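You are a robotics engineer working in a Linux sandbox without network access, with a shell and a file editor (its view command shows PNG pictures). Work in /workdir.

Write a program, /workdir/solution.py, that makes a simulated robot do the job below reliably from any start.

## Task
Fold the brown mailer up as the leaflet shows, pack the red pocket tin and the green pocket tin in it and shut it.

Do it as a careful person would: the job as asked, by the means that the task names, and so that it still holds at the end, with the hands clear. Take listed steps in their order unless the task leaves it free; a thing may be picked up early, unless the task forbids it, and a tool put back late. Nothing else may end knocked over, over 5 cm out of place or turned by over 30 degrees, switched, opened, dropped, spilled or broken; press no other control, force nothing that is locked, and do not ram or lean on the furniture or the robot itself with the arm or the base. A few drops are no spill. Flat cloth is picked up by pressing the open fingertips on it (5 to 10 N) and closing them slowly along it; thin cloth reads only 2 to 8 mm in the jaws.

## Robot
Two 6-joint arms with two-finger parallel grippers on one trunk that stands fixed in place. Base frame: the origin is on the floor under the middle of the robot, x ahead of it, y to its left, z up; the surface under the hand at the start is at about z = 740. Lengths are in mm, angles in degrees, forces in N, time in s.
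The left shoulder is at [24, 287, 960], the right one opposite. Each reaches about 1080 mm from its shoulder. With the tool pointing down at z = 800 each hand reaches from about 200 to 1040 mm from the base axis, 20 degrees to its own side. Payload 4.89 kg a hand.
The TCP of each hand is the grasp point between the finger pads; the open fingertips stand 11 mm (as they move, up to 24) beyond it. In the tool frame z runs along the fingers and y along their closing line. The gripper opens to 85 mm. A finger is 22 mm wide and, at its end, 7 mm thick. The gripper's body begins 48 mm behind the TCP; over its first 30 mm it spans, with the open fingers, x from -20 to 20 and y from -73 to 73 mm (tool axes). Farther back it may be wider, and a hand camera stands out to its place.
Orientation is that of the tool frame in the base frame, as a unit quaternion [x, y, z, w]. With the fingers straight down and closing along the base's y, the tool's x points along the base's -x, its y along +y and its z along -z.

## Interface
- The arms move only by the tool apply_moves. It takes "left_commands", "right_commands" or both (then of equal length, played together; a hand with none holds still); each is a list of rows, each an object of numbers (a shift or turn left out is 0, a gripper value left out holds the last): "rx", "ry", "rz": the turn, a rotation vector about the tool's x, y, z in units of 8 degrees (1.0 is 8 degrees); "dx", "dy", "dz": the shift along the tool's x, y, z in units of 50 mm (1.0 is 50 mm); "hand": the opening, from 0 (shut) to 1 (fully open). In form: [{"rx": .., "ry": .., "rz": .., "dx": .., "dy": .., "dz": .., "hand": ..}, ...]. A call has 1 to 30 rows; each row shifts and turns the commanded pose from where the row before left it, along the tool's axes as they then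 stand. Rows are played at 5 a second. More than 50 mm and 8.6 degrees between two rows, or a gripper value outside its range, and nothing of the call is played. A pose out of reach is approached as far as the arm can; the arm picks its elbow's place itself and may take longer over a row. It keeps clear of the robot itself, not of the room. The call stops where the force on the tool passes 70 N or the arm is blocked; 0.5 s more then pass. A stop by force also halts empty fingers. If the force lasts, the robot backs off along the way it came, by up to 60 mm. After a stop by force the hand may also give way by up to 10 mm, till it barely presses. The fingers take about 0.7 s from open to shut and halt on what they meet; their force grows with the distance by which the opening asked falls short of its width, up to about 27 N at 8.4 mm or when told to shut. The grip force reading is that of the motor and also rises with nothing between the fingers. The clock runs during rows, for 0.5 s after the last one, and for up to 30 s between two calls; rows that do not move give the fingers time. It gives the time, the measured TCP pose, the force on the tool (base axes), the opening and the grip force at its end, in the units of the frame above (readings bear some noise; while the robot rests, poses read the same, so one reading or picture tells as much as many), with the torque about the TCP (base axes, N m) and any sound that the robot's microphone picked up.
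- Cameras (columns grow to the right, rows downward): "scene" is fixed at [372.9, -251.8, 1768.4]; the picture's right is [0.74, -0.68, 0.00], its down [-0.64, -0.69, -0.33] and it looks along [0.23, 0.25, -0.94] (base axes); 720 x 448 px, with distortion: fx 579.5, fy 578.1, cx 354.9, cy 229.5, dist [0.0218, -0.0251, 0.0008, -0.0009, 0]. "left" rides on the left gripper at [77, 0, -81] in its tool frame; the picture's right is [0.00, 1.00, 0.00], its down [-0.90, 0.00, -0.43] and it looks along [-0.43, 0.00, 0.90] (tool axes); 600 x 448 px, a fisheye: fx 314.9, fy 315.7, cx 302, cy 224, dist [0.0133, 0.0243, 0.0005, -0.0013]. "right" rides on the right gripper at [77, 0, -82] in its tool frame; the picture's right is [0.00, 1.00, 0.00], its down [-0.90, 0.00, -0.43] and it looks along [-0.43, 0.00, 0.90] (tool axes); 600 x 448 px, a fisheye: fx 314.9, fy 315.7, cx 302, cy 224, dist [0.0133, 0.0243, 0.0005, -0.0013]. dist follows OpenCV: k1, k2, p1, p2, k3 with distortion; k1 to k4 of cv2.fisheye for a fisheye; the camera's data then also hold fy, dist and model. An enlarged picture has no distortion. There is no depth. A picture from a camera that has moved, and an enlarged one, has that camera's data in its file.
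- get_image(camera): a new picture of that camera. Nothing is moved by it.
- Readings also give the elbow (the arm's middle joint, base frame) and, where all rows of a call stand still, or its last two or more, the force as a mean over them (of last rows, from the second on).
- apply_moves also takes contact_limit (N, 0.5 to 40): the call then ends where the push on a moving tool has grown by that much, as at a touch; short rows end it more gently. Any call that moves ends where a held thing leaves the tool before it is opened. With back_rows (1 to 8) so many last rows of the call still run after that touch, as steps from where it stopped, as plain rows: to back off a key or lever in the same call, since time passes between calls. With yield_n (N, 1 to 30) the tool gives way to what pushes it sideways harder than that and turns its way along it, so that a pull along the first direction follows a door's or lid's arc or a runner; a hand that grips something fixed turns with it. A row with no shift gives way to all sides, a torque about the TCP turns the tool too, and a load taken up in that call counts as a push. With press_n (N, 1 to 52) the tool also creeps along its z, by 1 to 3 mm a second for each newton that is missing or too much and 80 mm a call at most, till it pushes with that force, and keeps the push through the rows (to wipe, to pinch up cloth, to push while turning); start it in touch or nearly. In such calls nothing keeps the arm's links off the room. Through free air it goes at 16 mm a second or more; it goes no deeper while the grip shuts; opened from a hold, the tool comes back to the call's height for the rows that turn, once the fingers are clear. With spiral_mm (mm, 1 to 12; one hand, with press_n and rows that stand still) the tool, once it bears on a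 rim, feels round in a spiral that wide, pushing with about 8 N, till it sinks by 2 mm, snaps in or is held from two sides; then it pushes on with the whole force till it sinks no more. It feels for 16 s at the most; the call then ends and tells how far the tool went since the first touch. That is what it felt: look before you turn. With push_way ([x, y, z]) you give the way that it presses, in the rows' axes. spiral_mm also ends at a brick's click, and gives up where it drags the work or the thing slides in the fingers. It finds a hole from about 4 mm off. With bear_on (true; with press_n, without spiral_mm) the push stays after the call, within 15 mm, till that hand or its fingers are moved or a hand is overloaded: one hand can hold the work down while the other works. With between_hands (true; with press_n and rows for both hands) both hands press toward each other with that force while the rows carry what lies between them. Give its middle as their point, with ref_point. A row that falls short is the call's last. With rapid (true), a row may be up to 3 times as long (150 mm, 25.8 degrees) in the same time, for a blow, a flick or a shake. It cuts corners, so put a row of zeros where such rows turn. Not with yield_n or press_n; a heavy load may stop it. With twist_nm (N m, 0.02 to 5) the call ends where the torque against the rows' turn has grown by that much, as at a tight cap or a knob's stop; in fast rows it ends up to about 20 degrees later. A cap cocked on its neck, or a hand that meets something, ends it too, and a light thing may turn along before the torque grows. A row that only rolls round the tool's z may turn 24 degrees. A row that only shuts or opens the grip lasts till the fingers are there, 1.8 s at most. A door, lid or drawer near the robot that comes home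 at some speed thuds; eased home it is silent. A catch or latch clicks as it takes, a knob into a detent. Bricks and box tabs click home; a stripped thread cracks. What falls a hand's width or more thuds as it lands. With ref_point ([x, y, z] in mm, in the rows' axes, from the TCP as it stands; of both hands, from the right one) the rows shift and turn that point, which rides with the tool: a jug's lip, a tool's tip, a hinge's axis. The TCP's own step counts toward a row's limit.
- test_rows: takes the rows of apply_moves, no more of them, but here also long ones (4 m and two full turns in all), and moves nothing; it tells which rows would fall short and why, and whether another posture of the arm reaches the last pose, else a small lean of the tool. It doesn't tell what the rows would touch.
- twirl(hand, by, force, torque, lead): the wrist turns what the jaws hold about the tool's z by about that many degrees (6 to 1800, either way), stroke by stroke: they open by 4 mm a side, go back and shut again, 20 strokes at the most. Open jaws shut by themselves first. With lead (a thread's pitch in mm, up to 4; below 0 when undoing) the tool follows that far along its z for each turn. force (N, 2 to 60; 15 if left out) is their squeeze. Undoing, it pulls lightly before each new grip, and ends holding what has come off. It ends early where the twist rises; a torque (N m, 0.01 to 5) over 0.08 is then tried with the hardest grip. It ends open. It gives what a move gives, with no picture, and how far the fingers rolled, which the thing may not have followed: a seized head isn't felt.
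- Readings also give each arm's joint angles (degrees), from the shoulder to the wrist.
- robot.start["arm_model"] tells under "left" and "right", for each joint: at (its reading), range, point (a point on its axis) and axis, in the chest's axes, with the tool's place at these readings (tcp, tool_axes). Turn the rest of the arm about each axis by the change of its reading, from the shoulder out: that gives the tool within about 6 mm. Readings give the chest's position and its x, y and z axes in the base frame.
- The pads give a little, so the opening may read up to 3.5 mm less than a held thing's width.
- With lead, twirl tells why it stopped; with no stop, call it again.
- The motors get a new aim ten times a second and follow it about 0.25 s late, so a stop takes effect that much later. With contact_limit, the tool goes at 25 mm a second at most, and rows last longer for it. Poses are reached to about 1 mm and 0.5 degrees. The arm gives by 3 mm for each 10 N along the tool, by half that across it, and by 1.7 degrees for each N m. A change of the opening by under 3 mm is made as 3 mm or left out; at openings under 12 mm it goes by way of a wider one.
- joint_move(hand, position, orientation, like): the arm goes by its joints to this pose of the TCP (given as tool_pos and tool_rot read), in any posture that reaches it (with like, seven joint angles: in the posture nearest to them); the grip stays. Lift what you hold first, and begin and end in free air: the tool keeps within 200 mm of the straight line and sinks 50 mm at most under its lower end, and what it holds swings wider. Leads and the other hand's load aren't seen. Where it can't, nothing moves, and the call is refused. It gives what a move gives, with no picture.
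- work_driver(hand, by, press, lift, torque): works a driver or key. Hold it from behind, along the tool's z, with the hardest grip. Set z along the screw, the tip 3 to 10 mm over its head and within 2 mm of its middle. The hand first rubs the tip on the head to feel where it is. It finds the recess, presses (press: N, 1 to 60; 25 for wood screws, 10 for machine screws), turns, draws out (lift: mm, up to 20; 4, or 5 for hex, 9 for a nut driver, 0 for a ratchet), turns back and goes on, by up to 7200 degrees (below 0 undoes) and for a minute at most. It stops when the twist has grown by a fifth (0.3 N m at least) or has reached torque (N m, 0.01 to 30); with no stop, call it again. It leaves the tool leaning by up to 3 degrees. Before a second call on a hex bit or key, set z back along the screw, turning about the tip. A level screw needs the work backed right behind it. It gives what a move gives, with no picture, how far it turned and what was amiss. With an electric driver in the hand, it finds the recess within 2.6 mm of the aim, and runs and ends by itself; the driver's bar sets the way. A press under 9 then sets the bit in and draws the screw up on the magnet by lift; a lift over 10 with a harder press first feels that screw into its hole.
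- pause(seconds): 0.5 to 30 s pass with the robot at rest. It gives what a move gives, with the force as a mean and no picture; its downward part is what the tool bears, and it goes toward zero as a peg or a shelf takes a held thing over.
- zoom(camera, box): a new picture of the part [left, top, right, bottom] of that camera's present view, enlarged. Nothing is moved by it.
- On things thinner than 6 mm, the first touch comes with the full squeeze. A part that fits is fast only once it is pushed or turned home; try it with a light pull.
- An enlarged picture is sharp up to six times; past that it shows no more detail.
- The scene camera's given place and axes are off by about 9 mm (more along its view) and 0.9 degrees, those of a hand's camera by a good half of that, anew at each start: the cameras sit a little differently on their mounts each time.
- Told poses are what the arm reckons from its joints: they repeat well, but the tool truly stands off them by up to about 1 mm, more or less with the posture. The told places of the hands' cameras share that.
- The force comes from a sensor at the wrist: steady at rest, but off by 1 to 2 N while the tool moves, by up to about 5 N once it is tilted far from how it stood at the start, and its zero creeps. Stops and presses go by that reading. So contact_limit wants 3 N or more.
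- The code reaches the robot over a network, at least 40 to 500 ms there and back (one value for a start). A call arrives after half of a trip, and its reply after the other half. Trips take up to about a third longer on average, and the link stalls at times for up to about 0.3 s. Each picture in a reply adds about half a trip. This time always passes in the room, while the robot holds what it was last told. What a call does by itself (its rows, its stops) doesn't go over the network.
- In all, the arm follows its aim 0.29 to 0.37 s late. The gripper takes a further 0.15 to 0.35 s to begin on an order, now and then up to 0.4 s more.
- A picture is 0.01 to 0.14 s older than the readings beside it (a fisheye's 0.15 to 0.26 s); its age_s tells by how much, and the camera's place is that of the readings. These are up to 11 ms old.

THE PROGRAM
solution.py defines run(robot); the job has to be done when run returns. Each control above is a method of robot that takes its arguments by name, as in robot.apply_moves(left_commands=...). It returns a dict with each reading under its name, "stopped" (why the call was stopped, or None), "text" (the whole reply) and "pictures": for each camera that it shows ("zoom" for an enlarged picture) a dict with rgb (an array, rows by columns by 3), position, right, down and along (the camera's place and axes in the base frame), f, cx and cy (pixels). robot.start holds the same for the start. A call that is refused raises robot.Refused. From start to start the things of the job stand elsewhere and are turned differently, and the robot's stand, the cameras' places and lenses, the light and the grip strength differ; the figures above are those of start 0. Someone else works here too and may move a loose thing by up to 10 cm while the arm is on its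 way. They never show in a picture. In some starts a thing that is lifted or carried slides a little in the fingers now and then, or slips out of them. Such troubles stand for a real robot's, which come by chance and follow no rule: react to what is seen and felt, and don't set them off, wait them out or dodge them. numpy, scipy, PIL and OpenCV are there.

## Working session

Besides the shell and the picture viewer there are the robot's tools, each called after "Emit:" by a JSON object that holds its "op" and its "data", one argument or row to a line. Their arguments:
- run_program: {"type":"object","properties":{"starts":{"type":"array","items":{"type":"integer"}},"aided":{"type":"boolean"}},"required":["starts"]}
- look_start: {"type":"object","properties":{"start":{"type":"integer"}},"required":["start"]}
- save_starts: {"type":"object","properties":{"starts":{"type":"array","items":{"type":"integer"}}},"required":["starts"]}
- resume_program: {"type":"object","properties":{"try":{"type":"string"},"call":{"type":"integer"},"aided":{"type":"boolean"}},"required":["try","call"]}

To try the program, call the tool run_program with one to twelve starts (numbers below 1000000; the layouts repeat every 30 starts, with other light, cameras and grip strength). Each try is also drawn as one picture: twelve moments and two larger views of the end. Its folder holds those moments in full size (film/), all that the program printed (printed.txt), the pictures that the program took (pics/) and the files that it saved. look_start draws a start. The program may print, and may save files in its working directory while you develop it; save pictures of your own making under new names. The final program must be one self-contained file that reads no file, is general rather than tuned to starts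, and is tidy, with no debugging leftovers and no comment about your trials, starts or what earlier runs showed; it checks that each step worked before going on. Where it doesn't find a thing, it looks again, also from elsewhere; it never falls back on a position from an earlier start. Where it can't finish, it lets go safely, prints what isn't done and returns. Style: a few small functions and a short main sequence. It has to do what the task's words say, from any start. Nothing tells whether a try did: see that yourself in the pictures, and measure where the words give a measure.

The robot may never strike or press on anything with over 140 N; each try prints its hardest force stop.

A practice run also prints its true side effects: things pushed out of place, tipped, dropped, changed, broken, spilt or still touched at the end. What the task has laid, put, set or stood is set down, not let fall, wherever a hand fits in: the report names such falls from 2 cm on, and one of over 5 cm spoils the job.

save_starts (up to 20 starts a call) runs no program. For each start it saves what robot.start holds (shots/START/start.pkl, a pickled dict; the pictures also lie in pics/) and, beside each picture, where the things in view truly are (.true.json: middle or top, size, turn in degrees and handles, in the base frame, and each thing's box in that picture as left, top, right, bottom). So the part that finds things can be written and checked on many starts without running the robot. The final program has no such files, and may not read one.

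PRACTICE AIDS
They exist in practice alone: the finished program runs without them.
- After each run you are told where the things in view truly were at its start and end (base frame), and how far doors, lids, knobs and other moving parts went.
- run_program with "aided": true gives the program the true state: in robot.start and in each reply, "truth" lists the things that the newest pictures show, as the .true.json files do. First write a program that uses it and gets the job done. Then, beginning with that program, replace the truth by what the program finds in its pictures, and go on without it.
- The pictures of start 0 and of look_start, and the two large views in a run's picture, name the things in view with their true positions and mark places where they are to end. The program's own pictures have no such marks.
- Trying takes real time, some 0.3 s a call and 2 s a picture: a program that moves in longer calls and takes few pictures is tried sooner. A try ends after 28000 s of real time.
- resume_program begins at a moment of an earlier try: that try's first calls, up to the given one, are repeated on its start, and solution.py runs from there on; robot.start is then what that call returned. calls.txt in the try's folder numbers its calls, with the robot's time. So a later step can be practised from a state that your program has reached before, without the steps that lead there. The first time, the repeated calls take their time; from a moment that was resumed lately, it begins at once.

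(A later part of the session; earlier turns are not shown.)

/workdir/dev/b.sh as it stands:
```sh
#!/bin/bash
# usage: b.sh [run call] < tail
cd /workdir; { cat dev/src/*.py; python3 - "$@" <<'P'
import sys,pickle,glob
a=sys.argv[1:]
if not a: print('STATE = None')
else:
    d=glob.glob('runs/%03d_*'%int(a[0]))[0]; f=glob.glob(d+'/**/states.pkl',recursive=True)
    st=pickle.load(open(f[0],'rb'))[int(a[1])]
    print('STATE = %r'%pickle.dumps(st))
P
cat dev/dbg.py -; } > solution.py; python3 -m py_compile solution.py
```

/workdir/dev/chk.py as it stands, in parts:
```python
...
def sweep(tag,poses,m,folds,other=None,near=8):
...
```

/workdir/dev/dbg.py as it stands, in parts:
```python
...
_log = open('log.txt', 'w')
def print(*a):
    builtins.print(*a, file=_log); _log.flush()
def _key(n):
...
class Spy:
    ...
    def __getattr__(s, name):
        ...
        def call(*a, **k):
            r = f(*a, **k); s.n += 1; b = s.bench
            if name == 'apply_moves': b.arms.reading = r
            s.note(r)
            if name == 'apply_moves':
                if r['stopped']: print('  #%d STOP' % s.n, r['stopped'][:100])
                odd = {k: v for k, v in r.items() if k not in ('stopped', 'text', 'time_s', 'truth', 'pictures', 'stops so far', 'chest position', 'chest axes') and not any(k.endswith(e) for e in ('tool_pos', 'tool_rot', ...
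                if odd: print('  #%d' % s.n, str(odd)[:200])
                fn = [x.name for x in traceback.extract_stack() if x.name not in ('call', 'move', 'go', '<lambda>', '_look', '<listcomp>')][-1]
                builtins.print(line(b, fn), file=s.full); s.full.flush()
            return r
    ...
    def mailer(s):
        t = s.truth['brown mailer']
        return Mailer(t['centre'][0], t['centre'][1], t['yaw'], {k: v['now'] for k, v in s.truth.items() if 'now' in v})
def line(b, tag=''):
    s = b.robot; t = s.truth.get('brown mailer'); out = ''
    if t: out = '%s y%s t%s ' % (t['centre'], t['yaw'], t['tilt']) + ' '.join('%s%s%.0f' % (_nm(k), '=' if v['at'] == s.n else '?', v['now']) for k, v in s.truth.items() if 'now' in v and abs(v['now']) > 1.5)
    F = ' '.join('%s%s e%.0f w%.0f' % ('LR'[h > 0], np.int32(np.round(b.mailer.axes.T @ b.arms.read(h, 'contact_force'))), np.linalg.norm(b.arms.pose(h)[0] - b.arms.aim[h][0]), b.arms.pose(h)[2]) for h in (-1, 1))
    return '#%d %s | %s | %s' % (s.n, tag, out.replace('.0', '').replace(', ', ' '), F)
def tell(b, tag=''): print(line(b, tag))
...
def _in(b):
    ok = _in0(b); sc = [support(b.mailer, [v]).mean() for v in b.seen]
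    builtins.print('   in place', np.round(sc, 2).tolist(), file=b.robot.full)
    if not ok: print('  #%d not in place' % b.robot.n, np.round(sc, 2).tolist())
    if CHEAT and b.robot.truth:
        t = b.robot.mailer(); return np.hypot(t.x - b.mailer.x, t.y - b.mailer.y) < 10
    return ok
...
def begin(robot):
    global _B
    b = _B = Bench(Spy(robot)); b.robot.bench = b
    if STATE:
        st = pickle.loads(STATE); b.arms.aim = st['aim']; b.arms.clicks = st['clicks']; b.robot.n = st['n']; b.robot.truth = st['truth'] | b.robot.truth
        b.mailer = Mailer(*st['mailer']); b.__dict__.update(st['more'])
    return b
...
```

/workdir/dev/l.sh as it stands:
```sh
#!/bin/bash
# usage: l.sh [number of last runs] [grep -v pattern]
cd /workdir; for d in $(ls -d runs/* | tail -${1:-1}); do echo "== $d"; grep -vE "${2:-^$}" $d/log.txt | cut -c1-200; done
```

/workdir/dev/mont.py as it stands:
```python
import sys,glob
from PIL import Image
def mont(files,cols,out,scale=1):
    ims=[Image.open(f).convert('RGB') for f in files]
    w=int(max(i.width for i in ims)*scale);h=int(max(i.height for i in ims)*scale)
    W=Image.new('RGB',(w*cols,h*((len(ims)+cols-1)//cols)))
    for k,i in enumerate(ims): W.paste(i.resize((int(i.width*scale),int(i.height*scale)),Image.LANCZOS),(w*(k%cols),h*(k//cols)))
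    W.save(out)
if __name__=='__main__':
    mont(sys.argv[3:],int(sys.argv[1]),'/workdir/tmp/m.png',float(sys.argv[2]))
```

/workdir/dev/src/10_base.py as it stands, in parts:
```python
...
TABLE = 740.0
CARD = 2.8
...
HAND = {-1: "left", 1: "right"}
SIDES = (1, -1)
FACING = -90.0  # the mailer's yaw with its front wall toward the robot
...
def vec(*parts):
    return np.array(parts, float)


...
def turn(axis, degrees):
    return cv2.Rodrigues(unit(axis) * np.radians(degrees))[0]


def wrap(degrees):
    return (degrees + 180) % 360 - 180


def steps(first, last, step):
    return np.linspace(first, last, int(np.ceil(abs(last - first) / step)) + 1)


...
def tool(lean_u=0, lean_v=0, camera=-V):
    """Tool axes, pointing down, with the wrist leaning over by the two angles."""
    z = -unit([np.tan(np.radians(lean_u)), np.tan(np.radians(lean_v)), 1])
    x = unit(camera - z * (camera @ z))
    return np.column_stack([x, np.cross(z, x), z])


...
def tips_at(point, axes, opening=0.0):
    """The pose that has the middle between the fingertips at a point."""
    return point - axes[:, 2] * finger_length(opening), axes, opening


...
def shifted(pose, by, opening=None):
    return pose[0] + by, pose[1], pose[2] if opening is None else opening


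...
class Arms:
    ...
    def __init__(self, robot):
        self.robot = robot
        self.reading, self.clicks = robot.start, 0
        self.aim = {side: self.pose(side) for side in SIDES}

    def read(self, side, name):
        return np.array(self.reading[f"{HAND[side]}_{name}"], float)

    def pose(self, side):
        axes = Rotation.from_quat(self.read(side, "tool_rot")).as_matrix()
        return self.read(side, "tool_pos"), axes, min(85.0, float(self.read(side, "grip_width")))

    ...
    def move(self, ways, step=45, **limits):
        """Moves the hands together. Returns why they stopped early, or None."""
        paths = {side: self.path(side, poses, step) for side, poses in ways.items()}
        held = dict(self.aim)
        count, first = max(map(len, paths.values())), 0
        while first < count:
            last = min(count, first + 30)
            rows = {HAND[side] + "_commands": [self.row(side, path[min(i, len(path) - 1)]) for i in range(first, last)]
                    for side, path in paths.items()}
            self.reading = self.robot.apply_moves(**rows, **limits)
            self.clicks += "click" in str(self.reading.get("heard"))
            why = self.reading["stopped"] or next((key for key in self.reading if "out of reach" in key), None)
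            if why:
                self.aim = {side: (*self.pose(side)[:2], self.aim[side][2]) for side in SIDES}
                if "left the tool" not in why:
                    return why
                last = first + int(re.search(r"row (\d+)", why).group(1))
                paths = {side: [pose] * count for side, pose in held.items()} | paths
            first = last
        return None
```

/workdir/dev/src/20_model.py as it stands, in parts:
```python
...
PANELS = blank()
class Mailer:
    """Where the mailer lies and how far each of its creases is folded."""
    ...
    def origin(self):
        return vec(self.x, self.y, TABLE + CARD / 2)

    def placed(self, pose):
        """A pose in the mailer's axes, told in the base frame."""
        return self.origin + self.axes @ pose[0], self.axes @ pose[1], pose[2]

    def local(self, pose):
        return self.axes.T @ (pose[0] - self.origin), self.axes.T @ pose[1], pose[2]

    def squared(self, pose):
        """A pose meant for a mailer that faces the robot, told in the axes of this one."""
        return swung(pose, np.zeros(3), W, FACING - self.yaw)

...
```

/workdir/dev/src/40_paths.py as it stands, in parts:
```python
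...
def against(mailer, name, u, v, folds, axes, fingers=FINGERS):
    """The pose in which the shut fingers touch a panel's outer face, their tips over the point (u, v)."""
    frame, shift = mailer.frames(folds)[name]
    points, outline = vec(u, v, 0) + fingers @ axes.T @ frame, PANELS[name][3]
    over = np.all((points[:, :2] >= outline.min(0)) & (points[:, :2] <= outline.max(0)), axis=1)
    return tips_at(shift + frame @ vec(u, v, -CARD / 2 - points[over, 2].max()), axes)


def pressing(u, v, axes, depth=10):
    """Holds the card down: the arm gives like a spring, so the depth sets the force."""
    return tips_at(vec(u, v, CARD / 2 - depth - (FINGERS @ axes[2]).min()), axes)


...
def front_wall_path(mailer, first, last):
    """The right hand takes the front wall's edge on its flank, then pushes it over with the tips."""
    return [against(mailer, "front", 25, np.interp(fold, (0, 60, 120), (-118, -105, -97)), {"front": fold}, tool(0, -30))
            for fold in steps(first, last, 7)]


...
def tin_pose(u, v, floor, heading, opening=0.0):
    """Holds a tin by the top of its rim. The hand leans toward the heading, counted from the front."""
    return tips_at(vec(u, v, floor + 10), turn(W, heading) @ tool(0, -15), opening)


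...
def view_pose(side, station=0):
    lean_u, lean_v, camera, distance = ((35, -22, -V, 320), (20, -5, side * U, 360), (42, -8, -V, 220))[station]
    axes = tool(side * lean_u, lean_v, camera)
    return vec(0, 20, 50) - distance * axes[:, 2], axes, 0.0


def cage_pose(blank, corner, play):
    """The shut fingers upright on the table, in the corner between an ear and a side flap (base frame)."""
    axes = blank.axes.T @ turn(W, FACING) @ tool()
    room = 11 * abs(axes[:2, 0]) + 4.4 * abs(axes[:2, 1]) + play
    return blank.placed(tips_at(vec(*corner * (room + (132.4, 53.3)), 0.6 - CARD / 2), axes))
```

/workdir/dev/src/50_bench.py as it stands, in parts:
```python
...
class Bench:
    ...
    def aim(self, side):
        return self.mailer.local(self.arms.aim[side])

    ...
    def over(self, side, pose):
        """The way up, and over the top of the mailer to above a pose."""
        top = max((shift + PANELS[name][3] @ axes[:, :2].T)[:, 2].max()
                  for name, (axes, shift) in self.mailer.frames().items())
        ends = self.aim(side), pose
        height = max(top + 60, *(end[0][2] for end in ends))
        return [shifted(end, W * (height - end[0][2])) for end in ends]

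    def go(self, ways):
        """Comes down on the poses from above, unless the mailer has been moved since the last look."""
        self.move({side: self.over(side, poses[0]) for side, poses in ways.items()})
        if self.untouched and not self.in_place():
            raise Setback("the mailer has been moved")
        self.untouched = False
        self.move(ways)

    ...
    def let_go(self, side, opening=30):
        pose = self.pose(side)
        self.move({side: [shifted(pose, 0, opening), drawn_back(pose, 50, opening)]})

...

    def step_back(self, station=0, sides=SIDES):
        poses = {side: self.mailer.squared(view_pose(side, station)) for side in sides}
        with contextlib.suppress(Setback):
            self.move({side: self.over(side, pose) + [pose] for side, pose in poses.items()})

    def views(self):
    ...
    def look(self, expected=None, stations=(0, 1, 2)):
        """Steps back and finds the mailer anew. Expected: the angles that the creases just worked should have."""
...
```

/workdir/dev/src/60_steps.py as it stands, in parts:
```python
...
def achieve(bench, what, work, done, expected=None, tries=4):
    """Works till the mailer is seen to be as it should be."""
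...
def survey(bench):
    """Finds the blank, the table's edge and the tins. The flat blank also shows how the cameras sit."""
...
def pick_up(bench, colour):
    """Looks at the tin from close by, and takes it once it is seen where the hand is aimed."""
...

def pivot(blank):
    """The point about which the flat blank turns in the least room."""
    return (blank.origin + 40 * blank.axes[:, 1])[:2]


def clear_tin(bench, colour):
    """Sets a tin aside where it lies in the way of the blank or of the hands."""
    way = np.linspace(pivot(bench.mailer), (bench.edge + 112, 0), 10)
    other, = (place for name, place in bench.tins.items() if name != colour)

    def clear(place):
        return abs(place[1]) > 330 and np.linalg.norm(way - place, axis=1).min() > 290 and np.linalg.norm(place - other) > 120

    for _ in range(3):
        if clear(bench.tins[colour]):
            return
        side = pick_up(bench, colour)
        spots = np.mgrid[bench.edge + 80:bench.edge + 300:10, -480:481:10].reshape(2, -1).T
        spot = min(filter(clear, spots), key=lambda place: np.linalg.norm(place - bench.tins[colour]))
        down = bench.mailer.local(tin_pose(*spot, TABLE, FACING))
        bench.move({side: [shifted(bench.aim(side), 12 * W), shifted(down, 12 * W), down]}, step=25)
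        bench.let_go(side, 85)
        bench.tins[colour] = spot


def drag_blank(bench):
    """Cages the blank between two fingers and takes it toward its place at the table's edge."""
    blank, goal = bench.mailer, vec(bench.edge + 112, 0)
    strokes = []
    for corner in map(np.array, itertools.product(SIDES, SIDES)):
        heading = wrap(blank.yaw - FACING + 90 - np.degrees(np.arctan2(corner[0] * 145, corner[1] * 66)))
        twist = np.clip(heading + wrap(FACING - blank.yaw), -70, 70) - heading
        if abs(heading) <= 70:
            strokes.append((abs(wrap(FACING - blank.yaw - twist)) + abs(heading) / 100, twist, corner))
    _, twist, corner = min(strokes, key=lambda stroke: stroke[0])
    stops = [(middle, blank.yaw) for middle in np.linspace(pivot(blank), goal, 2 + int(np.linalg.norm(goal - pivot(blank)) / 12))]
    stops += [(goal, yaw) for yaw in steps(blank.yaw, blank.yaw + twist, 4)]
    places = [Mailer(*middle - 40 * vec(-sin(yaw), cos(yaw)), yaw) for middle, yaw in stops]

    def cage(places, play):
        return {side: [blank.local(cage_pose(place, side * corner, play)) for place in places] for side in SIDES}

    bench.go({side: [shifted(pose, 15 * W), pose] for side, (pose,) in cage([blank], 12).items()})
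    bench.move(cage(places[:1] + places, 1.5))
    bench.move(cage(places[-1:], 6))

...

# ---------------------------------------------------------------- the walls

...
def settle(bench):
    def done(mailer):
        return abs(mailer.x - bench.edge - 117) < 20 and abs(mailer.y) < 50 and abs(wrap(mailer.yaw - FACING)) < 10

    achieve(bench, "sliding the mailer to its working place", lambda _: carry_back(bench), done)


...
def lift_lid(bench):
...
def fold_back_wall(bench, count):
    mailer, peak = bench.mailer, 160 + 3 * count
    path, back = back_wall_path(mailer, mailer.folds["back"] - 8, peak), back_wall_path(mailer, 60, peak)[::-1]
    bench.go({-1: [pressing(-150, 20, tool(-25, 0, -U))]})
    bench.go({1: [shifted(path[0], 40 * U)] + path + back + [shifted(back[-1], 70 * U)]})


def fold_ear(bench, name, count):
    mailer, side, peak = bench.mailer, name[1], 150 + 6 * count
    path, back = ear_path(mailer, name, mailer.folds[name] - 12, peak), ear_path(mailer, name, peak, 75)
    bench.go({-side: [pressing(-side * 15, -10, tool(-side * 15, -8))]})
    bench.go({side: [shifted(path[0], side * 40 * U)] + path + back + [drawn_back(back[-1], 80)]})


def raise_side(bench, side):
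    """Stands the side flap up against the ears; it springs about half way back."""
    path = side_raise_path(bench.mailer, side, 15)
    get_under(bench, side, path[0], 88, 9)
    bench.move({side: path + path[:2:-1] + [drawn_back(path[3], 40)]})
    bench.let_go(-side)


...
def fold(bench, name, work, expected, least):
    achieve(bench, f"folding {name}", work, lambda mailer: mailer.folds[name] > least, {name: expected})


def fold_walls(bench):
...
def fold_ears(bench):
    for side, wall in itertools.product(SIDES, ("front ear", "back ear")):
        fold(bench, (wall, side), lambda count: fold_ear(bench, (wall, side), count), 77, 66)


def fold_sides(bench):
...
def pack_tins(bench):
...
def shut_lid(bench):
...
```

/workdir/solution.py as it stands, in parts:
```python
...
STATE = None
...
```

```bash
cd /workdir; d=runs/036_start3; grep -E "drag|in place" $d/full.txt | cut -c1-150 | head -36; ls $d/film; python3 dev/mont.py 3 0.7 $d/v3[0-4]?.png $d/v4[0-4]?.png
```

```text
#24 drag_blank | [686 27 741] y116 t0  | L[1 0 0] e1 w0 R[0 0 0] e1 w0
   in place [0.8299999833106995, 0.949999988079071]
#28 drag_blank | [686 27 741] y116 t0  | L[0 0 0] e1 w0 R[0 0 0] e1 w0
#29 drag_blank | [580 19 743] y159 t1 oR=-5 | L[ 1 -2  4] e1 w0 R[-1  1  3] e2 w0
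#30 drag_blank | [580 19 743] y159 t1 tR=-2 oR=-4 | L[-1  0  2] e1 w0 R[2 1 4] e2 w0
#39 drag_blank | [580 20 742] y159 t0 tR=-2 | L[1 0 0] e0 w0 R[1 0 0] e1 w0
   in place [0.949999988079071, 0.800000011920929]
#43 drag_blank | [580 20 742] y159 t0 tR=-2 | L[0 0 0] e1 w0 R[ 0 -1  0] e1 w0
#44 drag_blank | [588 30 743] y173 t1 oR=-5 | L[ 0 -1  2] e1 w0 R[0 1 4] e2 w0
#45 drag_blank | [588 30 743] y173 t1 oR=-6 | L[-1  0  2] e1 w0 R[ 3 -1  4] e2 w0
#50 drag_blank | [588 30 742] y173 t0  | L[0 0 0] e1 w0 R[0 0 0] e2 w0
   in place [0.949999988079071, 0.9200000166893005]
#54 drag_blank | [588 30 742] y173 t0  | L[0 0 1] e1 w0 R[ 0 -1  0] e1 w0
#55 drag_blank | [584 31 742] y-180 t0  | L[ 0 -1  0] e1 w0 R[0 2 5] e2 w0
#56 drag_blank | [588 29 742] y-180 t0  | L[0 0 0] e1 w0 R[ 2 -2  6] e2 w0
#61 drag_blank | [588 29 742] y-180 t0  | L[ 0 -1  0] e1 w0 R[0 0 0] e2 w0
   in place [0.949999988079071, 0.9599999785423279]
#65 drag_blank | [588 29 742] y-180 t0  | L[ 0 -2  2] e0 w0 R[ 0 -1  0] e1 w0
#66 drag_blank | [545 34 742] y-147 t0  | L[0 1 0] e164 w0 R[ 2  0 -1] e154 w0
#73 drag_blank | [548 37 742] y-149 t0  | L[0 0 0] e2 w0 R[0 0 0] e6 w0
   in place [0.9399999976158142, 0.9399999976158142]
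#77 drag_blank | [548 37 742] y-149 t0  | L[ 1 -1  4] e1 w0 R[0 0 0] e1 w0
#78 drag_blank | [518 -22 742] y-108 t0  | L[-2 -1  4] e1 w0 R[0 0 0] e3 w0
#79 drag_blank | [518 -22 742] y-108 t0  | L[0 2 5] e1 w0 R[0 0 0] e4 w0
#84 drag_blank | [518 -22 742] y-108 t0  | L[-1  0  0] e2 w0 R[0 0 0] e6 w0
   in place [0.9399999976158142, 0.9200000166893005]
#88 drag_blank | [518 -22 742] y-108 t0  | L[ 0 -1  4] e1 w0 R[-1  0  0] e2 w0
#89 drag_blank | [525 -21 742] y-108 t0  | L[-4  2  6] e2 w0 R[-1  0  0] e3 w0
#90 drag_blank | [525 -21 742] y-108 t0  | L[1 4 6] e2 w0 R[0 0 0] e3 w0
00_0s.png
01_18s.png
02_29s.png
03_43s.png
04_55s.png
05_73s.png
06_86s.png
07_101s.png
08_115s.png
09_133s.png
10_154s.png
11_166s.png
```

View /workdir/tmp/m.png

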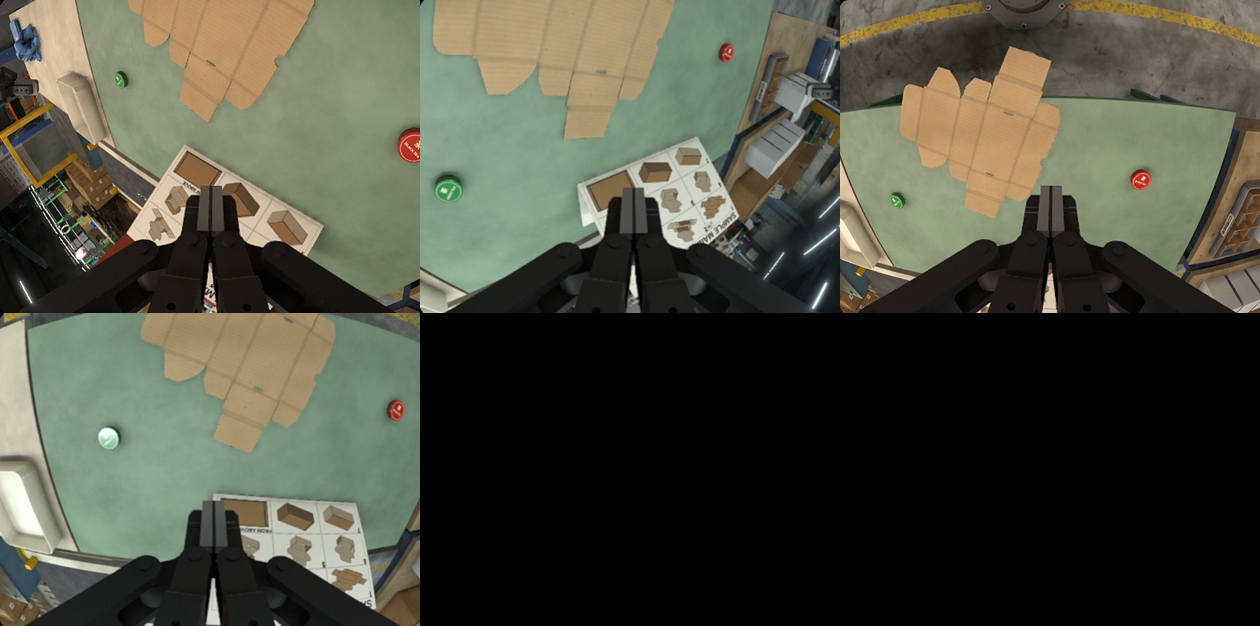

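```bash
cd /workdir; python3 - <<'E'
p='dev/src/60_steps.py'; s=open(p).read()
a=s.index('def pivot'); b=s.index('# ---------------------------------------------------------------- the walls')
s=s[:a]+'''def clear_tin(bench, colour):
    """Sets a tin aside where it lies in the way of the blank or of the hands."""
    way = np.linspace(bench.mailer.origin[:2], (bench.edge + 110, 0), 10)
    other, = (place for name, place in bench.tins.items() if name != colour)

    def clear(place):
        return abs(place[1]) > 335 and np.linalg.norm(way - place, axis=1).min() > 320 and np.linalg.norm(place - other) > 120

    for _ in range(3):
        if clear(bench.tins[colour]):
            return
        side = pick_up(bench, colour)
        spots = np.mgrid[bench.edge + 80:bench.edge + 300:10, -480:481:10].reshape(2, -1).T
        spot = min(filter(clear, spots), key=lambda place: np.linalg.norm(place - bench.tins[colour]))
        down = bench.mailer.local(tin_pose(*spot, TABLE, FACING))
        bench.move({side: [shifted(bench.aim(side), 12 * W), shifted(down, 12 * W), down]}, step=25)
        bench.let_go(side, 85)
        bench.tins[colour] = spot


def drag_blank(bench):
    """Cages the blank between two fingers and takes it toward its place at the table's edge."""
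    blank = bench.mailer
    corner, places = max(((corner, cage_stroke(blank, corner, bench.edge)) for corner in itertools.product(SIDES, SIDES)),
                         key=lambda stroke: (len(stroke[1]), -cage_pose(blank, stroke[0], 0)[0][1]))
    way = np.linspace((blank.x, blank.y), (places[0].x, places[0].y), 2 + int(np.linalg.norm(places[0].origin - blank.origin) / 12))
    places = [Mailer(x, y, blank.yaw) for x, y in way] + places

    def cage(places, play):
        return {side: [blank.local(cage_pose(place, np.multiply(side, corner), play)) for place in places] for side in SIDES}

    bench.go({side: [shifted(pose, 15 * W), pose] for side, (pose,) in cage([blank], 9).items()})
    bench.move(cage(places, 2))
    bench.move(cage(places[-1:], 5))


def bring_to_edge(bench):
    def done(blank):
        return abs(blank.x - bench.edge - 72) < 10 and abs(blank.y) < 40 and abs(wrap(blank.yaw - FACING)) < 7

    achieve(bench, "bringing the blank to the table's edge", lambda _: drag_blank(bench), done, tries=6)


'''+s[b:]
open(p,'w').write(s)
p='dev/src/40_paths.py'; s=open(p).read()
s=s.replace('''    return blank.placed(tips_at(vec(*corner * (room + (132.4, 53.3)), 0.6 - CARD / 2), axes))
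''','''    return blank.placed(tips_at(vec(*corner * (room + (132.4, 53.3)), 0.2 - CARD / 2), axes))


def cage_stroke(blank, corner, edge):
    """The places through which a cage can turn the blank: fingers on the table, hands uncrossed, little room taken."""
    places = []
    for yaw in steps(blank.yaw, blank.yaw + wrap(FACING - blank.yaw), 3):
        axes = turn(W, yaw)[:2, :2]
        finger = axes @ np.multiply(corner, (145, 66))
        depth = max(abs(finger[0]) + 6, 72 - 45 * min(0, axes[0, 1]))
        if finger[1] > -52 or depth + max((outline @ axes[0]).max() for *_, outline in PANELS.values()) > 388:
            break
        places.append(Mailer(edge + depth, 0, yaw))
    return places
''')
open(p,'w').write(s)
p='dev/src/10_base.py'; s=open(p).read()
s=s.replace('''        self.reading, self.clicks = robot.start, 0
''','''        self.reading, self.clicks, self.astray = robot.start, 0, False
''')
s=s.replace('''                self.aim = {side: (*self.pose(side)[:2], self.aim[side][2]) for side in SIDES}
''','''                self.aim, self.astray = {side: (*self.pose(side)[:2], self.aim[side][2]) for side in SIDES}, True
''')
s=s.rstrip('\n')+'''

    def realign(self):
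        """Rows are relative and a stop leaves their starting pose unsure: a move by the joints makes it exact again."""
        if self.astray:
            for side, (place, axes, _) in self.aim.items():
                with contextlib.suppress(self.robot.Refused):
                    self.reading = self.robot.joint_move(hand=HAND[side], position=place.tolist(),
                                                         orientation=Rotation.from_matrix(axes).as_quat().tolist(),
                                                         like=self.read(side, "joint angles").tolist())
        self.astray = False
'''
open(p,'w').write(s)
p='dev/src/50_bench.py'; s=open(p).read()
s=s.replace('''    def step_back(self, station=0, sides=SIDES):
        poses = {side: self.mailer.squared(view_pose(side, station)) for side in sides}
        with contextlib.suppress(Setback):
            self.move({side: self.over(side, pose) + [pose] for side, pose in poses.items()})
''','''    def step_back(self, station=0):
        poses = {side: self.mailer.squared(view_pose(side, station)) for side in SIDES}
        with contextlib.suppress(Setback):
            self.move({side: self.over(side, pose) + [pose] for side, pose in poses.items()})
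        self.arms.realign()
''')
open(p,'w').write(s)
p='dev/dbg.py'; s=open(p).read()
s=s.replace("""'%s%s e%.0f w%.0f' % ('LR'[h > 0], np.int32(np.round(b.mailer.axes.T @ b.arms.read(h, 'contact_force'))), np.linalg.norm(b.arms.pose(h)[0] - b.arms.aim[h][0]), b.arms.pose(h)[2])""",
"""'%s%s e%s w%.0f' % ('LR'[h > 0], _v(b.mailer.axes.T @ b.arms.read(h, 'contact_force')), _v(b.pose(h)[0] - b.aim(h)[0]), b.arms.pose(h)[2])""")
s=s.replace("def line(b","def _v(v): return '[%d %d %d]' % tuple(np.round(v))\ndef line(b")
s=s.replace("np.round(sc, 2).tolist()","'%.2f %.2f' % tuple(sc)")
s=s.replace("if odd: print(","if odd and not r['stopped']: print(")
s=s.replace("def print(*a):\n    builtins.print(*a, file=_log)","def print(*a):\n    builtins.print(*[x[:110] if 'stopped' in str(x)[:80] else x for x in a], file=_log)")
open(p,'w').write(s)
E
cat > dev/tail.py <<'E'
def run(robot):
    b = begin(robot)
    try:
        if not STATE:
            survey(b); print('edge', b.edge)
        if b.mailer.folds['front'] < 40:
            for colour in b.tins: clear_tin(b, colour)
        if b.mailer.folds['front ear', 1] < 40: fold_walls(b)
        if b.mailer.folds['outer', 1] < 15: fold_ears(b)
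        if any(b.mailer.folds['outer', s] != 90 for s in SIDES): fold_sides(b)
        pack_tins(b)
        shut_lid(b); print('DONE')
    except (Unfinished, Setback) as e: print('FAILED', e)
    except Exception:
        print(traceback.format_exc()[-400:])
E
dev/b.sh < dev/tail.py
python3 - <<'E'
exec(open('/workdir/dev/chk.py').read())
for yaw in range(-180,180,15):
    b=Mailer(0,0,yaw); out=[]
    for k in range(5):
        c,P=max(((c,cage_stroke(b,c,0)) for c in itertools.product(SIDES,SIDES)),key=lambda s:(len(s[1]),-cage_pose(b,s[0],0)[0][1]))
        if not P: out.append('none'); break
        b=P[-1]; out.append(round(wrap(b.yaw)))
        if abs(wrap(b.yaw+90))<5: break
    print(yaw,out,end='; ')
E
```

```text
-180 [-90]; -165 [-90]; -150 [-90]; -135 [-90]; -120 [-90]; -105 [-90]; -90 [-90]; -75 [-90]; -60 [-90]; -45 [-90]; -30 [-90]; -15 [-90]; 0 [-90]; 15 [-3, -90]; 30 [-3, -90]; 45 [-3, -90]; 60 [-3, -90]; 75 [-3, -90]; 90 [-3, -90]; 105 [-177, -90]; 120 [-177, -90]; 135 [-177, -90]; 150 [-177, -90]; 165 [-177, -90]; 
```

```bash
cd /workdir; sed -i 's/depth = max(abs(finger\[0\]) + 6, 72 - 45/depth = max(abs(finger[0]) + 12, 72 - 45/' dev/src/40_paths.py
sed -i 's/bench.move(cage(places, 2))/bench.move(cage(places, 2), contact_limit=20)/; s/abs(blank.x - bench.edge - 72) < 10/abs(blank.x - bench.edge - 75) < 12/' dev/src/60_steps.py; dev/b.sh < dev/tail.py
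python3 - <<'E'
exec(open('/workdir/dev/chk.py').read())
for yaw in range(-180,180,20):
    b=Mailer(0,0,yaw); out=[]
    for k in range(5):
        c,P=max(((c,cage_stroke(b,c,0)) for c in itertools.product(SIDES,SIDES)),key=lambda s:(len(s[1]),-cage_pose(b,s[0],0)[0][1]))
        if not P: out.append('none'); break
        b=P[-1]; out.append(round(wrap(b.yaw)))
        if abs(wrap(b.yaw+90))<5: break
    print(yaw,out,end='; ')
E
```

```text
-180 [-90]; -160 [-90]; -140 [-90]; -120 [-90]; -100 [-90]; -80 [-90]; -60 [-90]; -40 [-90]; -20 [-90]; 0 [-90]; 20 [-4, -90]; 40 [-4, -90]; 60 [-3, -90]; 80 [-4, -90]; 100 [-176, -90]; 120 [-177, -90]; 140 [-176, -90]; 160 [-176, -90]; 
```

Emit:
{"op": "run_program", "data": {
  "starts": [3],
  "aided": true
}}

```text
start 3: the program ran to its end; ended at 503 s after 257 calls; force stops 0; side effects: none; picture: runs/037_start3/film.png
truly, at the start (base frame, mm): brown mailer middle [686.0, 27.0, 741.0], turned 116.0 degrees; red pocket tin middle [665.0, 370.0, 749.0], turned 71.0 degrees; brown mailer inside top [683.0, 26.0, 743.0], turned 116.0 degrees; green pocket tin middle [809.0, -196.0, 749.0], turned 125.0 degrees; brown mailer right inner wall middle [604.0, 197.0, 741.0], turned to -0.0 degrees (shut 90.0, open 0.0); brown mailer right wall top middle [619.0, 167.0, 741.0], turned to -0.0 degrees (shut 90.0, open 0.0); brown mailer right front ear middle [713.0, 160.0, 741.0], turned to -0.0 degrees (shut 90.0, open 0.0); brown mailer right outer wall middle [634.0, 136.0, 741.0], turned to -0.0 degrees (shut 90.0, open 0.0); brown mailer left lid wing middle [582.0, -134.0, 741.0], turned to 0.0 degrees (shut 90.0, open 0.0); brown mailer lid middle [538.0, -44.0, 741.0], turned to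 -0.0 degrees (shut 90.0, open 0.0); brown mailer tuck flap middle [468.0, -78.0, 741.0], turned to -0.0 degrees (shut 90.0, open 0.0); brown mailer left back ear middle [660.0, -105.0, 741.0], turned to 0.0 degrees (shut 90.0, open 0.0); brown mailer back wall middle [611.0, -9.0, 741.0], turned to -0.0 degrees (shut 90.0, open 0.0); brown mailer right back ear middle [566.0, 89.0, 741.0], turned to 0.0 degrees (shut 90.0, open 0.0); brown mailer front wall middle [761.0, 63.0, 741.0], turned to 0.0 degrees (shut 90.0, open 0.0); brown mailer right lid wing middle [495.0, 46.0, 741.0], turned to 0.0 degrees (shut 90.0, open 0.0)
truly, at the end (base frame, mm): brown mailer middle [593.0, 5.0, 741.0], turned -90.0 degrees; red pocket tin middle [665.0, 370.0, 749.0], turned 71.0 degrees; brown mailer inside top [597.0, 5.0, 743.0], turned -90.0 degrees; green pocket tin middle [763.0, -340.0, 749.0], turned 125.0 degrees; brown mailer left inner wall middle [593.0, 181.0, 791.0], turned to 1.3 degrees (shut 90.0, open 0.0); brown mailer left lid wing middle [688.0, 105.0, 846.0], turned to 0.2 degrees (shut 90.0, open 0.0); brown mailer right lid wing middle [687.0, -95.0, 846.0], turned to 1.2 degrees (shut 90.0, open 0.0); brown mailer left wall top middle [593.0, 152.0, 774.0], turned to 1.2 degrees (shut 90.0, open 0.0); brown mailer left front ear middle [555.0, 96.0, 776.0], turned to 74.1 degrees (shut 90.0, open 0.0); brown mailer right front ear middle [555.0, -88.0, 776.0], turned to 67.9 degrees (shut 90.0, open 0.0); brown mailer right inner wall middle [593.0, -180.0, 769.0], turned to 1.1 degrees (shut 90.0, open 0.0); brown mailer right wall top middle [593.0, -147.0, 759.0], turned to 1.1 degrees (shut 90.0, open 0.0); brown mailer tuck flap middle [717.0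, 5.0, 918.0], turned to 1.0 degrees (shut 90.0, open 0.0); brown mailer left outer wall middle [593.0, 121.0, 757.0], turned to 28.9 degrees (shut 90.0, open 0.0); brown mailer left back ear middle [636.0, 97.0, 778.0], turned to 72.1 degrees (shut 90.0, open 0.0); brown mailer right back ear middle [637.0, -89.0, 777.0], turned to 66.4 degrees (shut 90.0, open 0.0)
truly, parts that move: brown mailer right inner wall turns from 90 (shut) to 0 (open) degrees: -0 at the start, -0 to 5.1 on the way, 1.1 at the end; brown mailer right wall top turns from 90 (shut) to 0 (open) degrees: -0 at the start, -0 to 5.7 on the way, 1.1 at the end; brown mailer right front ear turns from 90 (shut) to 0 (open) degrees: -0 at the start, -9.6 to 73.9 on the way, 67.9 at the end; brown mailer right outer wall turns from 90 (shut) to 0 (open) degrees: -0 at the start, -0 to 39.7 on the way, 14.8 at the end; brown mailer left lid wing turns from 90 (shut) to 0 (open) degrees: 0 at the start, 0 to 0.3 on the way, 0.2 at the end; brown mailer lid turns from 90 (shut) to 0 (open) degrees: -0 at the start, -0 to 4.4 on the way, 0.1 at the end; brown mailer tuck flap turns from 90 (shut) to 0 (open) degrees: -0 at the start, -0 to 1.4 on the way, 1 at the end; brown mailer left back ear turns from 90 (shut) to 0 (open) degrees: 0 at the start, -1.2 to 88.5 on the way, 72.1 at the end
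```

```bash
cd /workdir; dev/l.sh
```

```text
== runs/037_start3
#4 look s0.95 [686 27 116]  
#8 look s0.94 [686 27 116]  
#12 look s0.96 [686 27 116]  
#16 look s0.95 [686 27 116]  
  #16 red [665.0, 370.0, 749.0] d[ 1. -3.] s4.10
edge 472.0
#39 look s0.91 [616 -13 166]  
#50 look s0.94 [629 -11 178]  
#62 look s0.95 [549 1 -96]  
#74 fr s0.80 [552 0 -94]  fr=75(72!)
#85 look s0.85 [588 1 -90]  fr=72(68!)
#104 ba s0.74 [587 2 -89]  fr=73 ba?32(33)
#117 ba s0.73 [586 2 -90]  fr?73(70) ba?70(70)
#129 FEr s0.85 [586 2 -90]  fr?65(64) ba?70(71) FEr=72
#141 BEr s0.81 [586 2 -90]  fr?65(64) ba?63(64) BEr=71
#153 FEl s0.84 [587 2 -90]  fr?63(62) ba?63(64) FEl=74
#165 BEl s0.80 [587 3 -90]  fr?63(62) ba?58(59) BEl=72
#181 oR s0.80 [588 4 -90]  fr?62(61) ba?58(59) oR=40
#197 oL s0.78 [589 4 -90]  fr?61(60) ba?58(59) oL=40
#212 fr s0.77 [590 5 -90]  fr?76(73) ba?66(67)
#227 fr s0.77 [591 5 -90]  fr?76(73) ba?67(67)
#242 fr s0.78 [592 5 -90]  fr?76(73) ba?67(67)
#257 fr s0.77 [593 5 -90]  fr?76(73) ba?68(67)
FAILED nudging
```

```bash
cd /workdir; d=runs/037_start3; grep -E "drag|fold_front|fold_back|lift_lid" $d/full.txt | sed -E 's/(FE|BE)[lr].-?[0-9]+ //g' | cut -c1-150; grep -E "^#(19[89]|20[0-9]) " $d/full.txt | sed -E 's/\[[0-9 ]+\] y-90 t0//' | cut -c1-170
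```

```text
#24 drag_blank | [686 27 741] y116 t0  | L[0 1 0] e[0 0 0] w0 R[1 -1 0] e[0 0 0] w0
#28 drag_blank | [686 27 741] y116 t0  | L[1 0 1] e[0 0 0] w0 R[0 0 0] e[0 0 1] w0
#29 drag_blank | [602 -8 742] y158 t0  | L[3 -1 8] e[1 0 3] w0 R[0 3 6] e[0 1 2] w0
#30 drag_blank | [616 -13 742] y166 t0  | L[4 -2 10] e[1 0 3] w0 R[0 3 5] e[0 1 2] w0
#31 drag_blank | [616 -13 742] y166 t0  | L[-3 -3 7] e[-1 0 3] w0 R[4 2 5] e[1 0 2] w0
#40 drag_blank | [616 -13 742] y166 t0  | L[0 -1 0] e[0 -1 -1] w0 R[0 0 0] e[0 0 1] w0
#44 drag_blank | [616 -13 742] y166 t0  | L[0 0 1] e[1 0 0] w0 R[-1 -1 0] e[0 0 1] w0
#45 drag_blank | [626 -11 742] y178 t0  | L[0 -1 0] e[1 -1 0] w0 R[0 1 3] e[1 0 2] w0
#46 drag_blank | [629 -11 742] y178 t0  | L[0 0 0] e[0 -1 0] w0 R[1 -1 2] e[1 -1 2] w0
#51 drag_blank | [629 -11 742] y178 t0  | L[0 0 1] e[0 -1 1] w0 R[-1 0 0] e[1 0 0] w0
#55 drag_blank | [629 -11 742] y178 t0  | L[1 0 0] e[1 0 0] w0 R[0 -1 0] e[1 0 0] w0
#56 drag_blank | [546 2 742] y-108 t0  | L[-2 0 7] e[-1 -1 3] w0 R[2 -1 3] e[1 0 2] w0
#57 drag_blank | [549 1 742] y-96 t0  | L[-2 -2 8] e[0 -1 3] w0 R[3 0 5] e[1 0 2] w0
#58 drag_blank | [549 1 742] y-96 t0  | L[-4 2 8] e[-1 0 3] w0 R[2 -3 5] e[1 -1 2] w0
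#63 fold_front_wall | [549 1 742] y-96 t0  | L[0 -1 0] e[-1 -1 0] w0 R[-1 -1 0] e[1 0 0] w0
#67 fold_front_wall | [550 1 741] y-96 t0  | L[-3 -8 22] e[-1 -1 9] w0 R[-1 -1 0] e[1 -1 1] w0
#68 fold_front_wall | [550 1 741] y-96 t0  | L[-3 -8 23] e[-1 -1 9] w0 R[0 0 2] e[1 -1 0] w0
#69 fold_front_wall | [552 0 741] y-95 t0 fr=140 | L[-1 -3 21] e[-1 1 9] w0 R[0 -6 8] e[0 -1 4] w0
#70 fold_front_wall | [552 0 741] y-95 t0 fr=75 | L[-1 -3 21] e[-1 1 9] w0 R[1 -1 1] e[1 0 1] w0
#97 lift_lid | [587 1 746] y-90 t5 fr=73 | L[1 -1 -1] e[-1 0 0] w0 R[-2 0 -1] e[0 0 1] w0
#98 lift_lid | [588 1 741] y-89 t0 li=4 ba=6 fr=73 | L[-1 -2 18] e[-1 1 9] w0 R[-2 0 -1] e[0 0 1] w0
#99 lift_lid | [588 1 741] y-89 t0 ba=32 fr=73 | L[0 -1 18] e[-1 1 9] w0 R[-1 -1 1] e[-1 0 1] w0
#100 lift_lid | [588 1 741] y-89 t0 ba=32 fr=73 | L[-1 -2 18] e[-1 1 9] w0 R[-2 -1 -1] e[0 0 1] w0
#105 fold_back_wall | [587 2 741] y-89 t0 ba?32 fr?73 | L[0 -1 -2] e[0 0 1] w0 R[-1 0 1] e[1 0 0] w0
#109 fold_back_wall | [588 2 742] y-89 t0 ba=31 fr=73 | L[0 -6 24] e[-1 0 10] w0 R[-1 -1 1] e[1 0 0] w0
#110 fold_back_wall | [588 2 742] y-89 t0 ba=31 fr=73 | L[-1 -6 25] e[-1 0 10] w0 R[-3 -1 -1] e[-1 0 1] w0
#111 fold_back_wall | [588 2 742] y-89 t0 li=4 ba=121 fr=73 | L[0 -6 25] e[-1 0 10] w0 R[-2 2 0] e[1 0 1] w0
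#112 fold_back_wall | [586 2 742] y-90 t0 li=3 ba=89 fr=73 | L[-1 -6 25] e[-1 0 10] w0 R[-2 1 0] e[0 0 1] w0
#113 fold_back_wall | [586 2 742] y-90 t0 ba=70 fr=73 | L[1 -7 26] e[-1 0 10] w0 R[-3 -1 -1] e[-1 1 1] w0
#198 take |  FEr=72 oR=39 BEl?72 ba?58 BEr?70 fr=61 oL=40 FEl=74 | L[0 0 -2] e[0 1 -1] w0 R[-1 -1 2] e[-1 0 0] w30
#202 take | [590 4 742] y-91 t0 FEr=72 oR=39 BEl=72 ba=58 BEr=70 fr=61 oL=40 FEl=74 | L[0 0 -2] e[0 1 -1] w0 R[-1 -1 1] e[-1 0 0] w3
#203 take | [590 4 742] y-91 t0 FEr=72 oR=39 BEl=72 ba=58 BEr=70 fr=60 oL=40 FEl=74 | L[-1 -1 0] e[0 1 0] w30 R[0 0 2] e[-1 0 0] w3
#204 take | [590 3 742] y-91 t0 FEr=72 oR=39 BEl=88 ba=60 BEr?70 fr=60 oL=39 FEl=74 | L[-1 0 0] e[0 2 -1] w3 R[0 -1 2] e[-1 0 0] w3
#205 nudge_walls | [589 3 742] y-91 t0 FEr=72 oR=16 BEl=88 ba=83 BEr=69 fr=60 oL=39 FEl=74 | L[-2 0 0] e[0 2 0] w3 R[0 -1 2] e[-1 0 0] w3
#206 let_go | [590 4 742] y-91 t0 FEr=72 oR=16 BEl=72 ba=70 BEr=69 fr=60 oL=39 FEl=74 | L[0 0 -2] e[0 1 0] w30 R[0 -1 2] e[-1 0 0] w3
#207 nudge_walls |  FEr=71 oR=16 BEl=72 ba?70 BEr=69 fr=81 oL=34 FEl=74 | L[-1 1 -2] e[1 2 0] w30 R[-1 1 1] e[-2 0 0] w3
#208 let_go |  FEr=71 oR=16 BEl=72 ba=66 BEr=69 fr=76 oL=34 FEl=74 | L[-1 0 -1] e[1 2 0] w30 R[-1 0 1] e[-1 1 0] w30
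#209 step_back |  FEr=71 oR?16 BEl=72 ba?66 BEr=69 fr?76 oL=34 FEl=74 | L[1 -1 -2] e[0 2 0] w0 R[-1 0 1] e[0 0 0] w0
```

```bash
cd /workdir; grep -hE "peak|front \||back1[0-9]|back[23][0-9]" runs/01[456]_*/log.txt | sed -E 's/\[[-0-9, ]+\] yaw -?[0-9]+ tilt [0-9]+//' | cut -c1-170; grep -hE "wing(15|2[0-9])" runs/034*/log.txt | sed -E 's/.*(win[LR]=[0-9-]+ win[LR]=[0-9-]+|winR=[0-9-]+).*\| /\1 /' | cut -c1-120
```

```text
#40 t84 back12 |  front=75 | L F[ 1.4 -1.4 -1.3] e203 w0 R F[ 0.1  0.2 -0.4] e161 w0
#41 t86 back15 |  front=75 | L F[ 1.  -1.  -0.9] e203 w0 R F[ 0.4  0.4 -0.3] e158 w0
#42 t87 back18 |  front=75 | L F[ 1.3 -0.9  0.5] e203 w0 R F[0.4 0.1 0.2] e158 w0
#43 t89 back21 |  front=75 | L F[ 1.2 -0.9  0.2] e203 w0 R F[ 0.2 -0.3  0.1] e160 w0
#44 t91 back24 |  front=75 | L F[ 0.6 -1.4 -0.2] e203 w0 R F[-0.2 -0.5 -0.1] e161 w0
#45 t92 back27 |  front=75 | L F[ 0.9 -1.5 -0.3] e203 w0 R F[-0.2 -0.4  0.2] e159 w0
#46 t94 back30 |  front=75 | L F[ 1.1 -1.6 -1.3] e203 w0 R F[-0.3 -0.7  0.1] e158 w0
#47 t96 back33 |  front=75 | L F[ 1.  -2.  -0.8] e203 w0 R F[ 0.4 -0.1  0.2] e159 w0
#48 t98 back35 |  front=75 | L F[ 0.9 -1.7 -0.7] e203 w0 R F[0.  0.  0.4] e159 w0
#4 t13 front |  front=135 | L F[-2.  -2.2 20.6] e8 w0 R F[ 0.2 -2.5  2.5] e2 w0
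#5 t15 peak |  FEr=-24 front=146 FEl=-24 | L F[-1.9 -1.2 20. ] e8 w0 R F[ 2.  -7.7 13.4] e7 w0
#24 t72 back10 |  FEr?=-11 front=78 winR=7 FEl=-11 back=72 lid=5 | L F[ 2.8 -7.5 22.4] e9 w0 R F[ 0.4  1.9 -0.9] e1 w0
#25 t74 back15 |  FEr?=-11 outL=2 front=78 winR=7 FEl=-11 back=96 lid=7 | L F[ 3.4 -6.9 22.2] e9 w0 R F[ 0.6  1.8 -0.2] e2 w0
#26 t76 back20 |  FEr=-11 front=78 winR=7 FEl=-11 back=120 lid=7 | L F[ 3.  -7.3 22.2] e9 w0 R F[0.4 1.1 0.3] e2 w0
#27 t79 back25 |  FEr?=-11 front=78 winR=7 FEl=-11 back=122 lid=2 | L F[ 3.7 -7.4 23.1] e9 w0 R F[0.9 1.2 1.3] e1 w0
#28 t81 back30 |  FEr?=-11 BEl=-2 BEr=-2 front=78 winR=7 FEl=-11 back=137 | L F[ 2.6 -6.9 22.6] e9 w0 R F[-1.1  4.3  5.1] e4 w0
#29 t83 back33 |  FEr?=-11 BEl=-9 BEr=-9 front=78 winR=7 FEl=-11 back=142 | L F[ 2.9 -6.9 22.3] e9 w0 R F[-2.3 10.5 17.9] e11 w0
winR=134 L F[-0.4  2.1 -1.7] e2 w10 R F[ 1.6  1.  -0.2] e1 w38
winR=167 L F[ 0.4  1.9 -0.9] e2 w10 R F[ 0.5  0.5 -0.6] e1 w10
winR=172 L F[ 0.8  1.6 -0.8] e1 w10 R F[ 0.7  0.6 -0.9] e1 w8
winR=96 L F[ 1.3 -3.4 -2.4] e2 w38 R F[ 2.6 -0.5  4.8] e2 w10
winR=96 L F[ 1.8 -2.7 -1.4] e2 w12 R F[ 1.5 -0.2  1.7] e1 w10
winR=96 L F[-0.2 -3.3 -1.7] e2 w7 R F[1.8 0.8 2.5] e1 w10
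```

```bash
cd /workdir
python3 - <<'E'
p='dev/src/40_paths.py'; s=open(p).read()
s=s.replace('''def cage_pose(blank, corner, play):
    """The shut fingers upright on the table, in the corner between an ear and a side flap (base frame)."""
    axes = blank.axes.T @ turn(W, FACING) @ tool()
''','''def cage_pose(blank, corner, heading, play):
    """The shut fingers upright on the table, in the corner between an ear and a side flap (base frame)."""
    axes = turn(W, heading) @ tool()
''')
open(p,'w').write(s)
p='dev/src/60_steps.py'; s=open(p).read()
s=s.replace('-cage_pose(blank, stroke[0], 0)[0][1]))','-cage_pose(blank, stroke[0], 0, 0)[0][1]))')
s=s.replace('''    places = [Mailer(x, y, blank.yaw) for x, y in way] + places
''','''    heading = FACING - places[len(places) // 2].yaw
    places = [Mailer(x, y, blank.yaw) for x, y in way] + places
''')
s=s.replace('np.multiply(side, corner), play)','np.multiply(side, corner), heading, play)')
open(p,'w').write(s)
E
cat > tmp/c4.py <<'E'
exec(open('/workdir/dev/chk.py').read())
for wall,name,end in (('front',('front ear',1),-1),('back',('back ear',1),1)):
  for other in (0,85):
    m=Mailer(0,0,-90,{'front':68,'back':66,('back ear' if wall=='front' else 'front ear',1):other})
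    F=steps(120,176,8)
    sweep('%s other%d plain'%(wall,other),[against(m,name,121,end*76,{name:f},tool(55,-8)) for f in F],m,[{name:f} for f in F],near=3)
    for lu,lv in ((40,20),(30,25),(45,30)):
      sweep('   yaw %d %d'%(lu,lv),[against(m,name,121,end*84,{name:f},tool(lu,-end*lv*(f-110)/66-8*(end>0))) for f in F],m,[{name:f} for f in F],near=3)
E
python3 tmp/c4.py
```

```text
front other0 plain n=8 pad/front earR:-0.0@3 link/front earR:0.1@7 link/front:0.2@7 pad/front:2.0@7 fol/front earR:2.5@7 
   yaw 40 20 n=8 pad/front earR:-0.0@3 fol/front earR:1.9@0 pad/front:2.1@7 
   yaw 30 25 n=8 pad/front earR:-0.0@3 fol/front earR:0.4@0 pad/front:2.1@7 
   yaw 45 30 n=8 pad/front earR:-0.0@0 pad/front:2.0@7 fol/front earR:2.7@0 
front other85 plain n=8 pad/front earR:-0.0@3 link/front earR:0.1@7 link/front:0.2@7 pad/front:2.0@7 fol/front earR:2.5@7 
   yaw 40 20 n=8 pad/front earR:-0.0@3 fol/front earR:1.9@0 pad/front:2.1@7 
   yaw 30 25 n=8 pad/front earR:-0.0@3 fol/front earR:0.4@0 pad/front:2.1@7 
   yaw 45 30 n=8 pad/front earR:-0.0@0 pad/front:2.0@7 fol/front earR:2.7@0 
back other0 plain n=8 pad/back earR:-0.0@2 blk/wingR:0.9@7 pad/back:2.2@7 
   yaw 40 20 n=8 pad/back earR:-0.0@2 fol/back earR:2.0@0 pad/back:2.0@7 
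   yaw 30 25 n=8 pad/back earR:-0.0@3 fol/back earR:0.6@0 cam/front:1.9@7 pad/back:2.0@7 
   yaw 45 30 n=8 cam/front earR:-1.3@7 pad/back earR:-0.0@1 cam/front:1.3@7 pad/back:2.0@7 fol/back earR:2.8@0 
back other85 plain n=8 pad/back earR:-0.0@2 blk/wingR:0.9@7 pad/back:2.2@7 
   yaw 40 20 n=8 pad/back earR:-0.0@2 fol/back earR:2.0@0 pad/back:2.0@7 
   yaw 30 25 n=8 pad/back earR:-0.0@3 fol/back earR:0.6@0 cam/front:1.9@7 pad/back:2.0@7 
   yaw 45 30 n=8 pad/back earR:-0.0@1 cam/front earR:1.0@7 cam/front:1.3@7 pad/back:2.0@7 fol/back earR:2.8@0 
```

```bash
cd /workdir; sed -i 's/name\[1\], 150 + 6 \* count/name[1], 170 + 4 * count/' dev/src/60_steps.py; dev/b.sh <<'E'
def front(b, peak, hold):
    m = b.mailer
    path, back = front_wall_path(m, max(-3, m.folds["front"] - 12), peak), front_wall_path(m, peak, 60)
    b.go({-1: [pressing(-45, 22, tool(-15, 10))]})
    b.go({1: [shifted(path[0], vec(0, -30, -5))] + path}); tell(b, 'peak')
    if hold: b.robot.pause(seconds=hold)
    b.move({1: back + [shifted(back[-1], vec(0, -20, 20))]}); b.look({'front': 77}); print('      true', b.robot.truth['front']['now'])
def run(robot):
    b = begin(robot)
    try:
        survey(b); print('edge', b.edge)
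        for colour in b.tins: clear_tin(b, colour)
        bring_to_edge(b)
        front(b, 160, 0); front(b, 160, 20); front(b, 172, 0)
        settle(b)
        fold(b, "back", lambda _: lift_lid(b), 36, 18)
        fold(b, "back", lambda count: fold_back_wall(b, 3), 76, 50)
        for side, wall in itertools.product(SIDES, ("front ear", "back ear")):
            fold(b, (wall, side), lambda count: fold_ear(b, (wall, side), count), 82, 50)
        for side in SIDES: fold(b, ("outer", side), lambda _: raise_side(b, side), 40, 20)
    except (Unfinished, Setback) as e: print('FAILED', e)
    except Exception:
        print(traceback.format_exc()[-400:])
E
```

```text
(no output)
```

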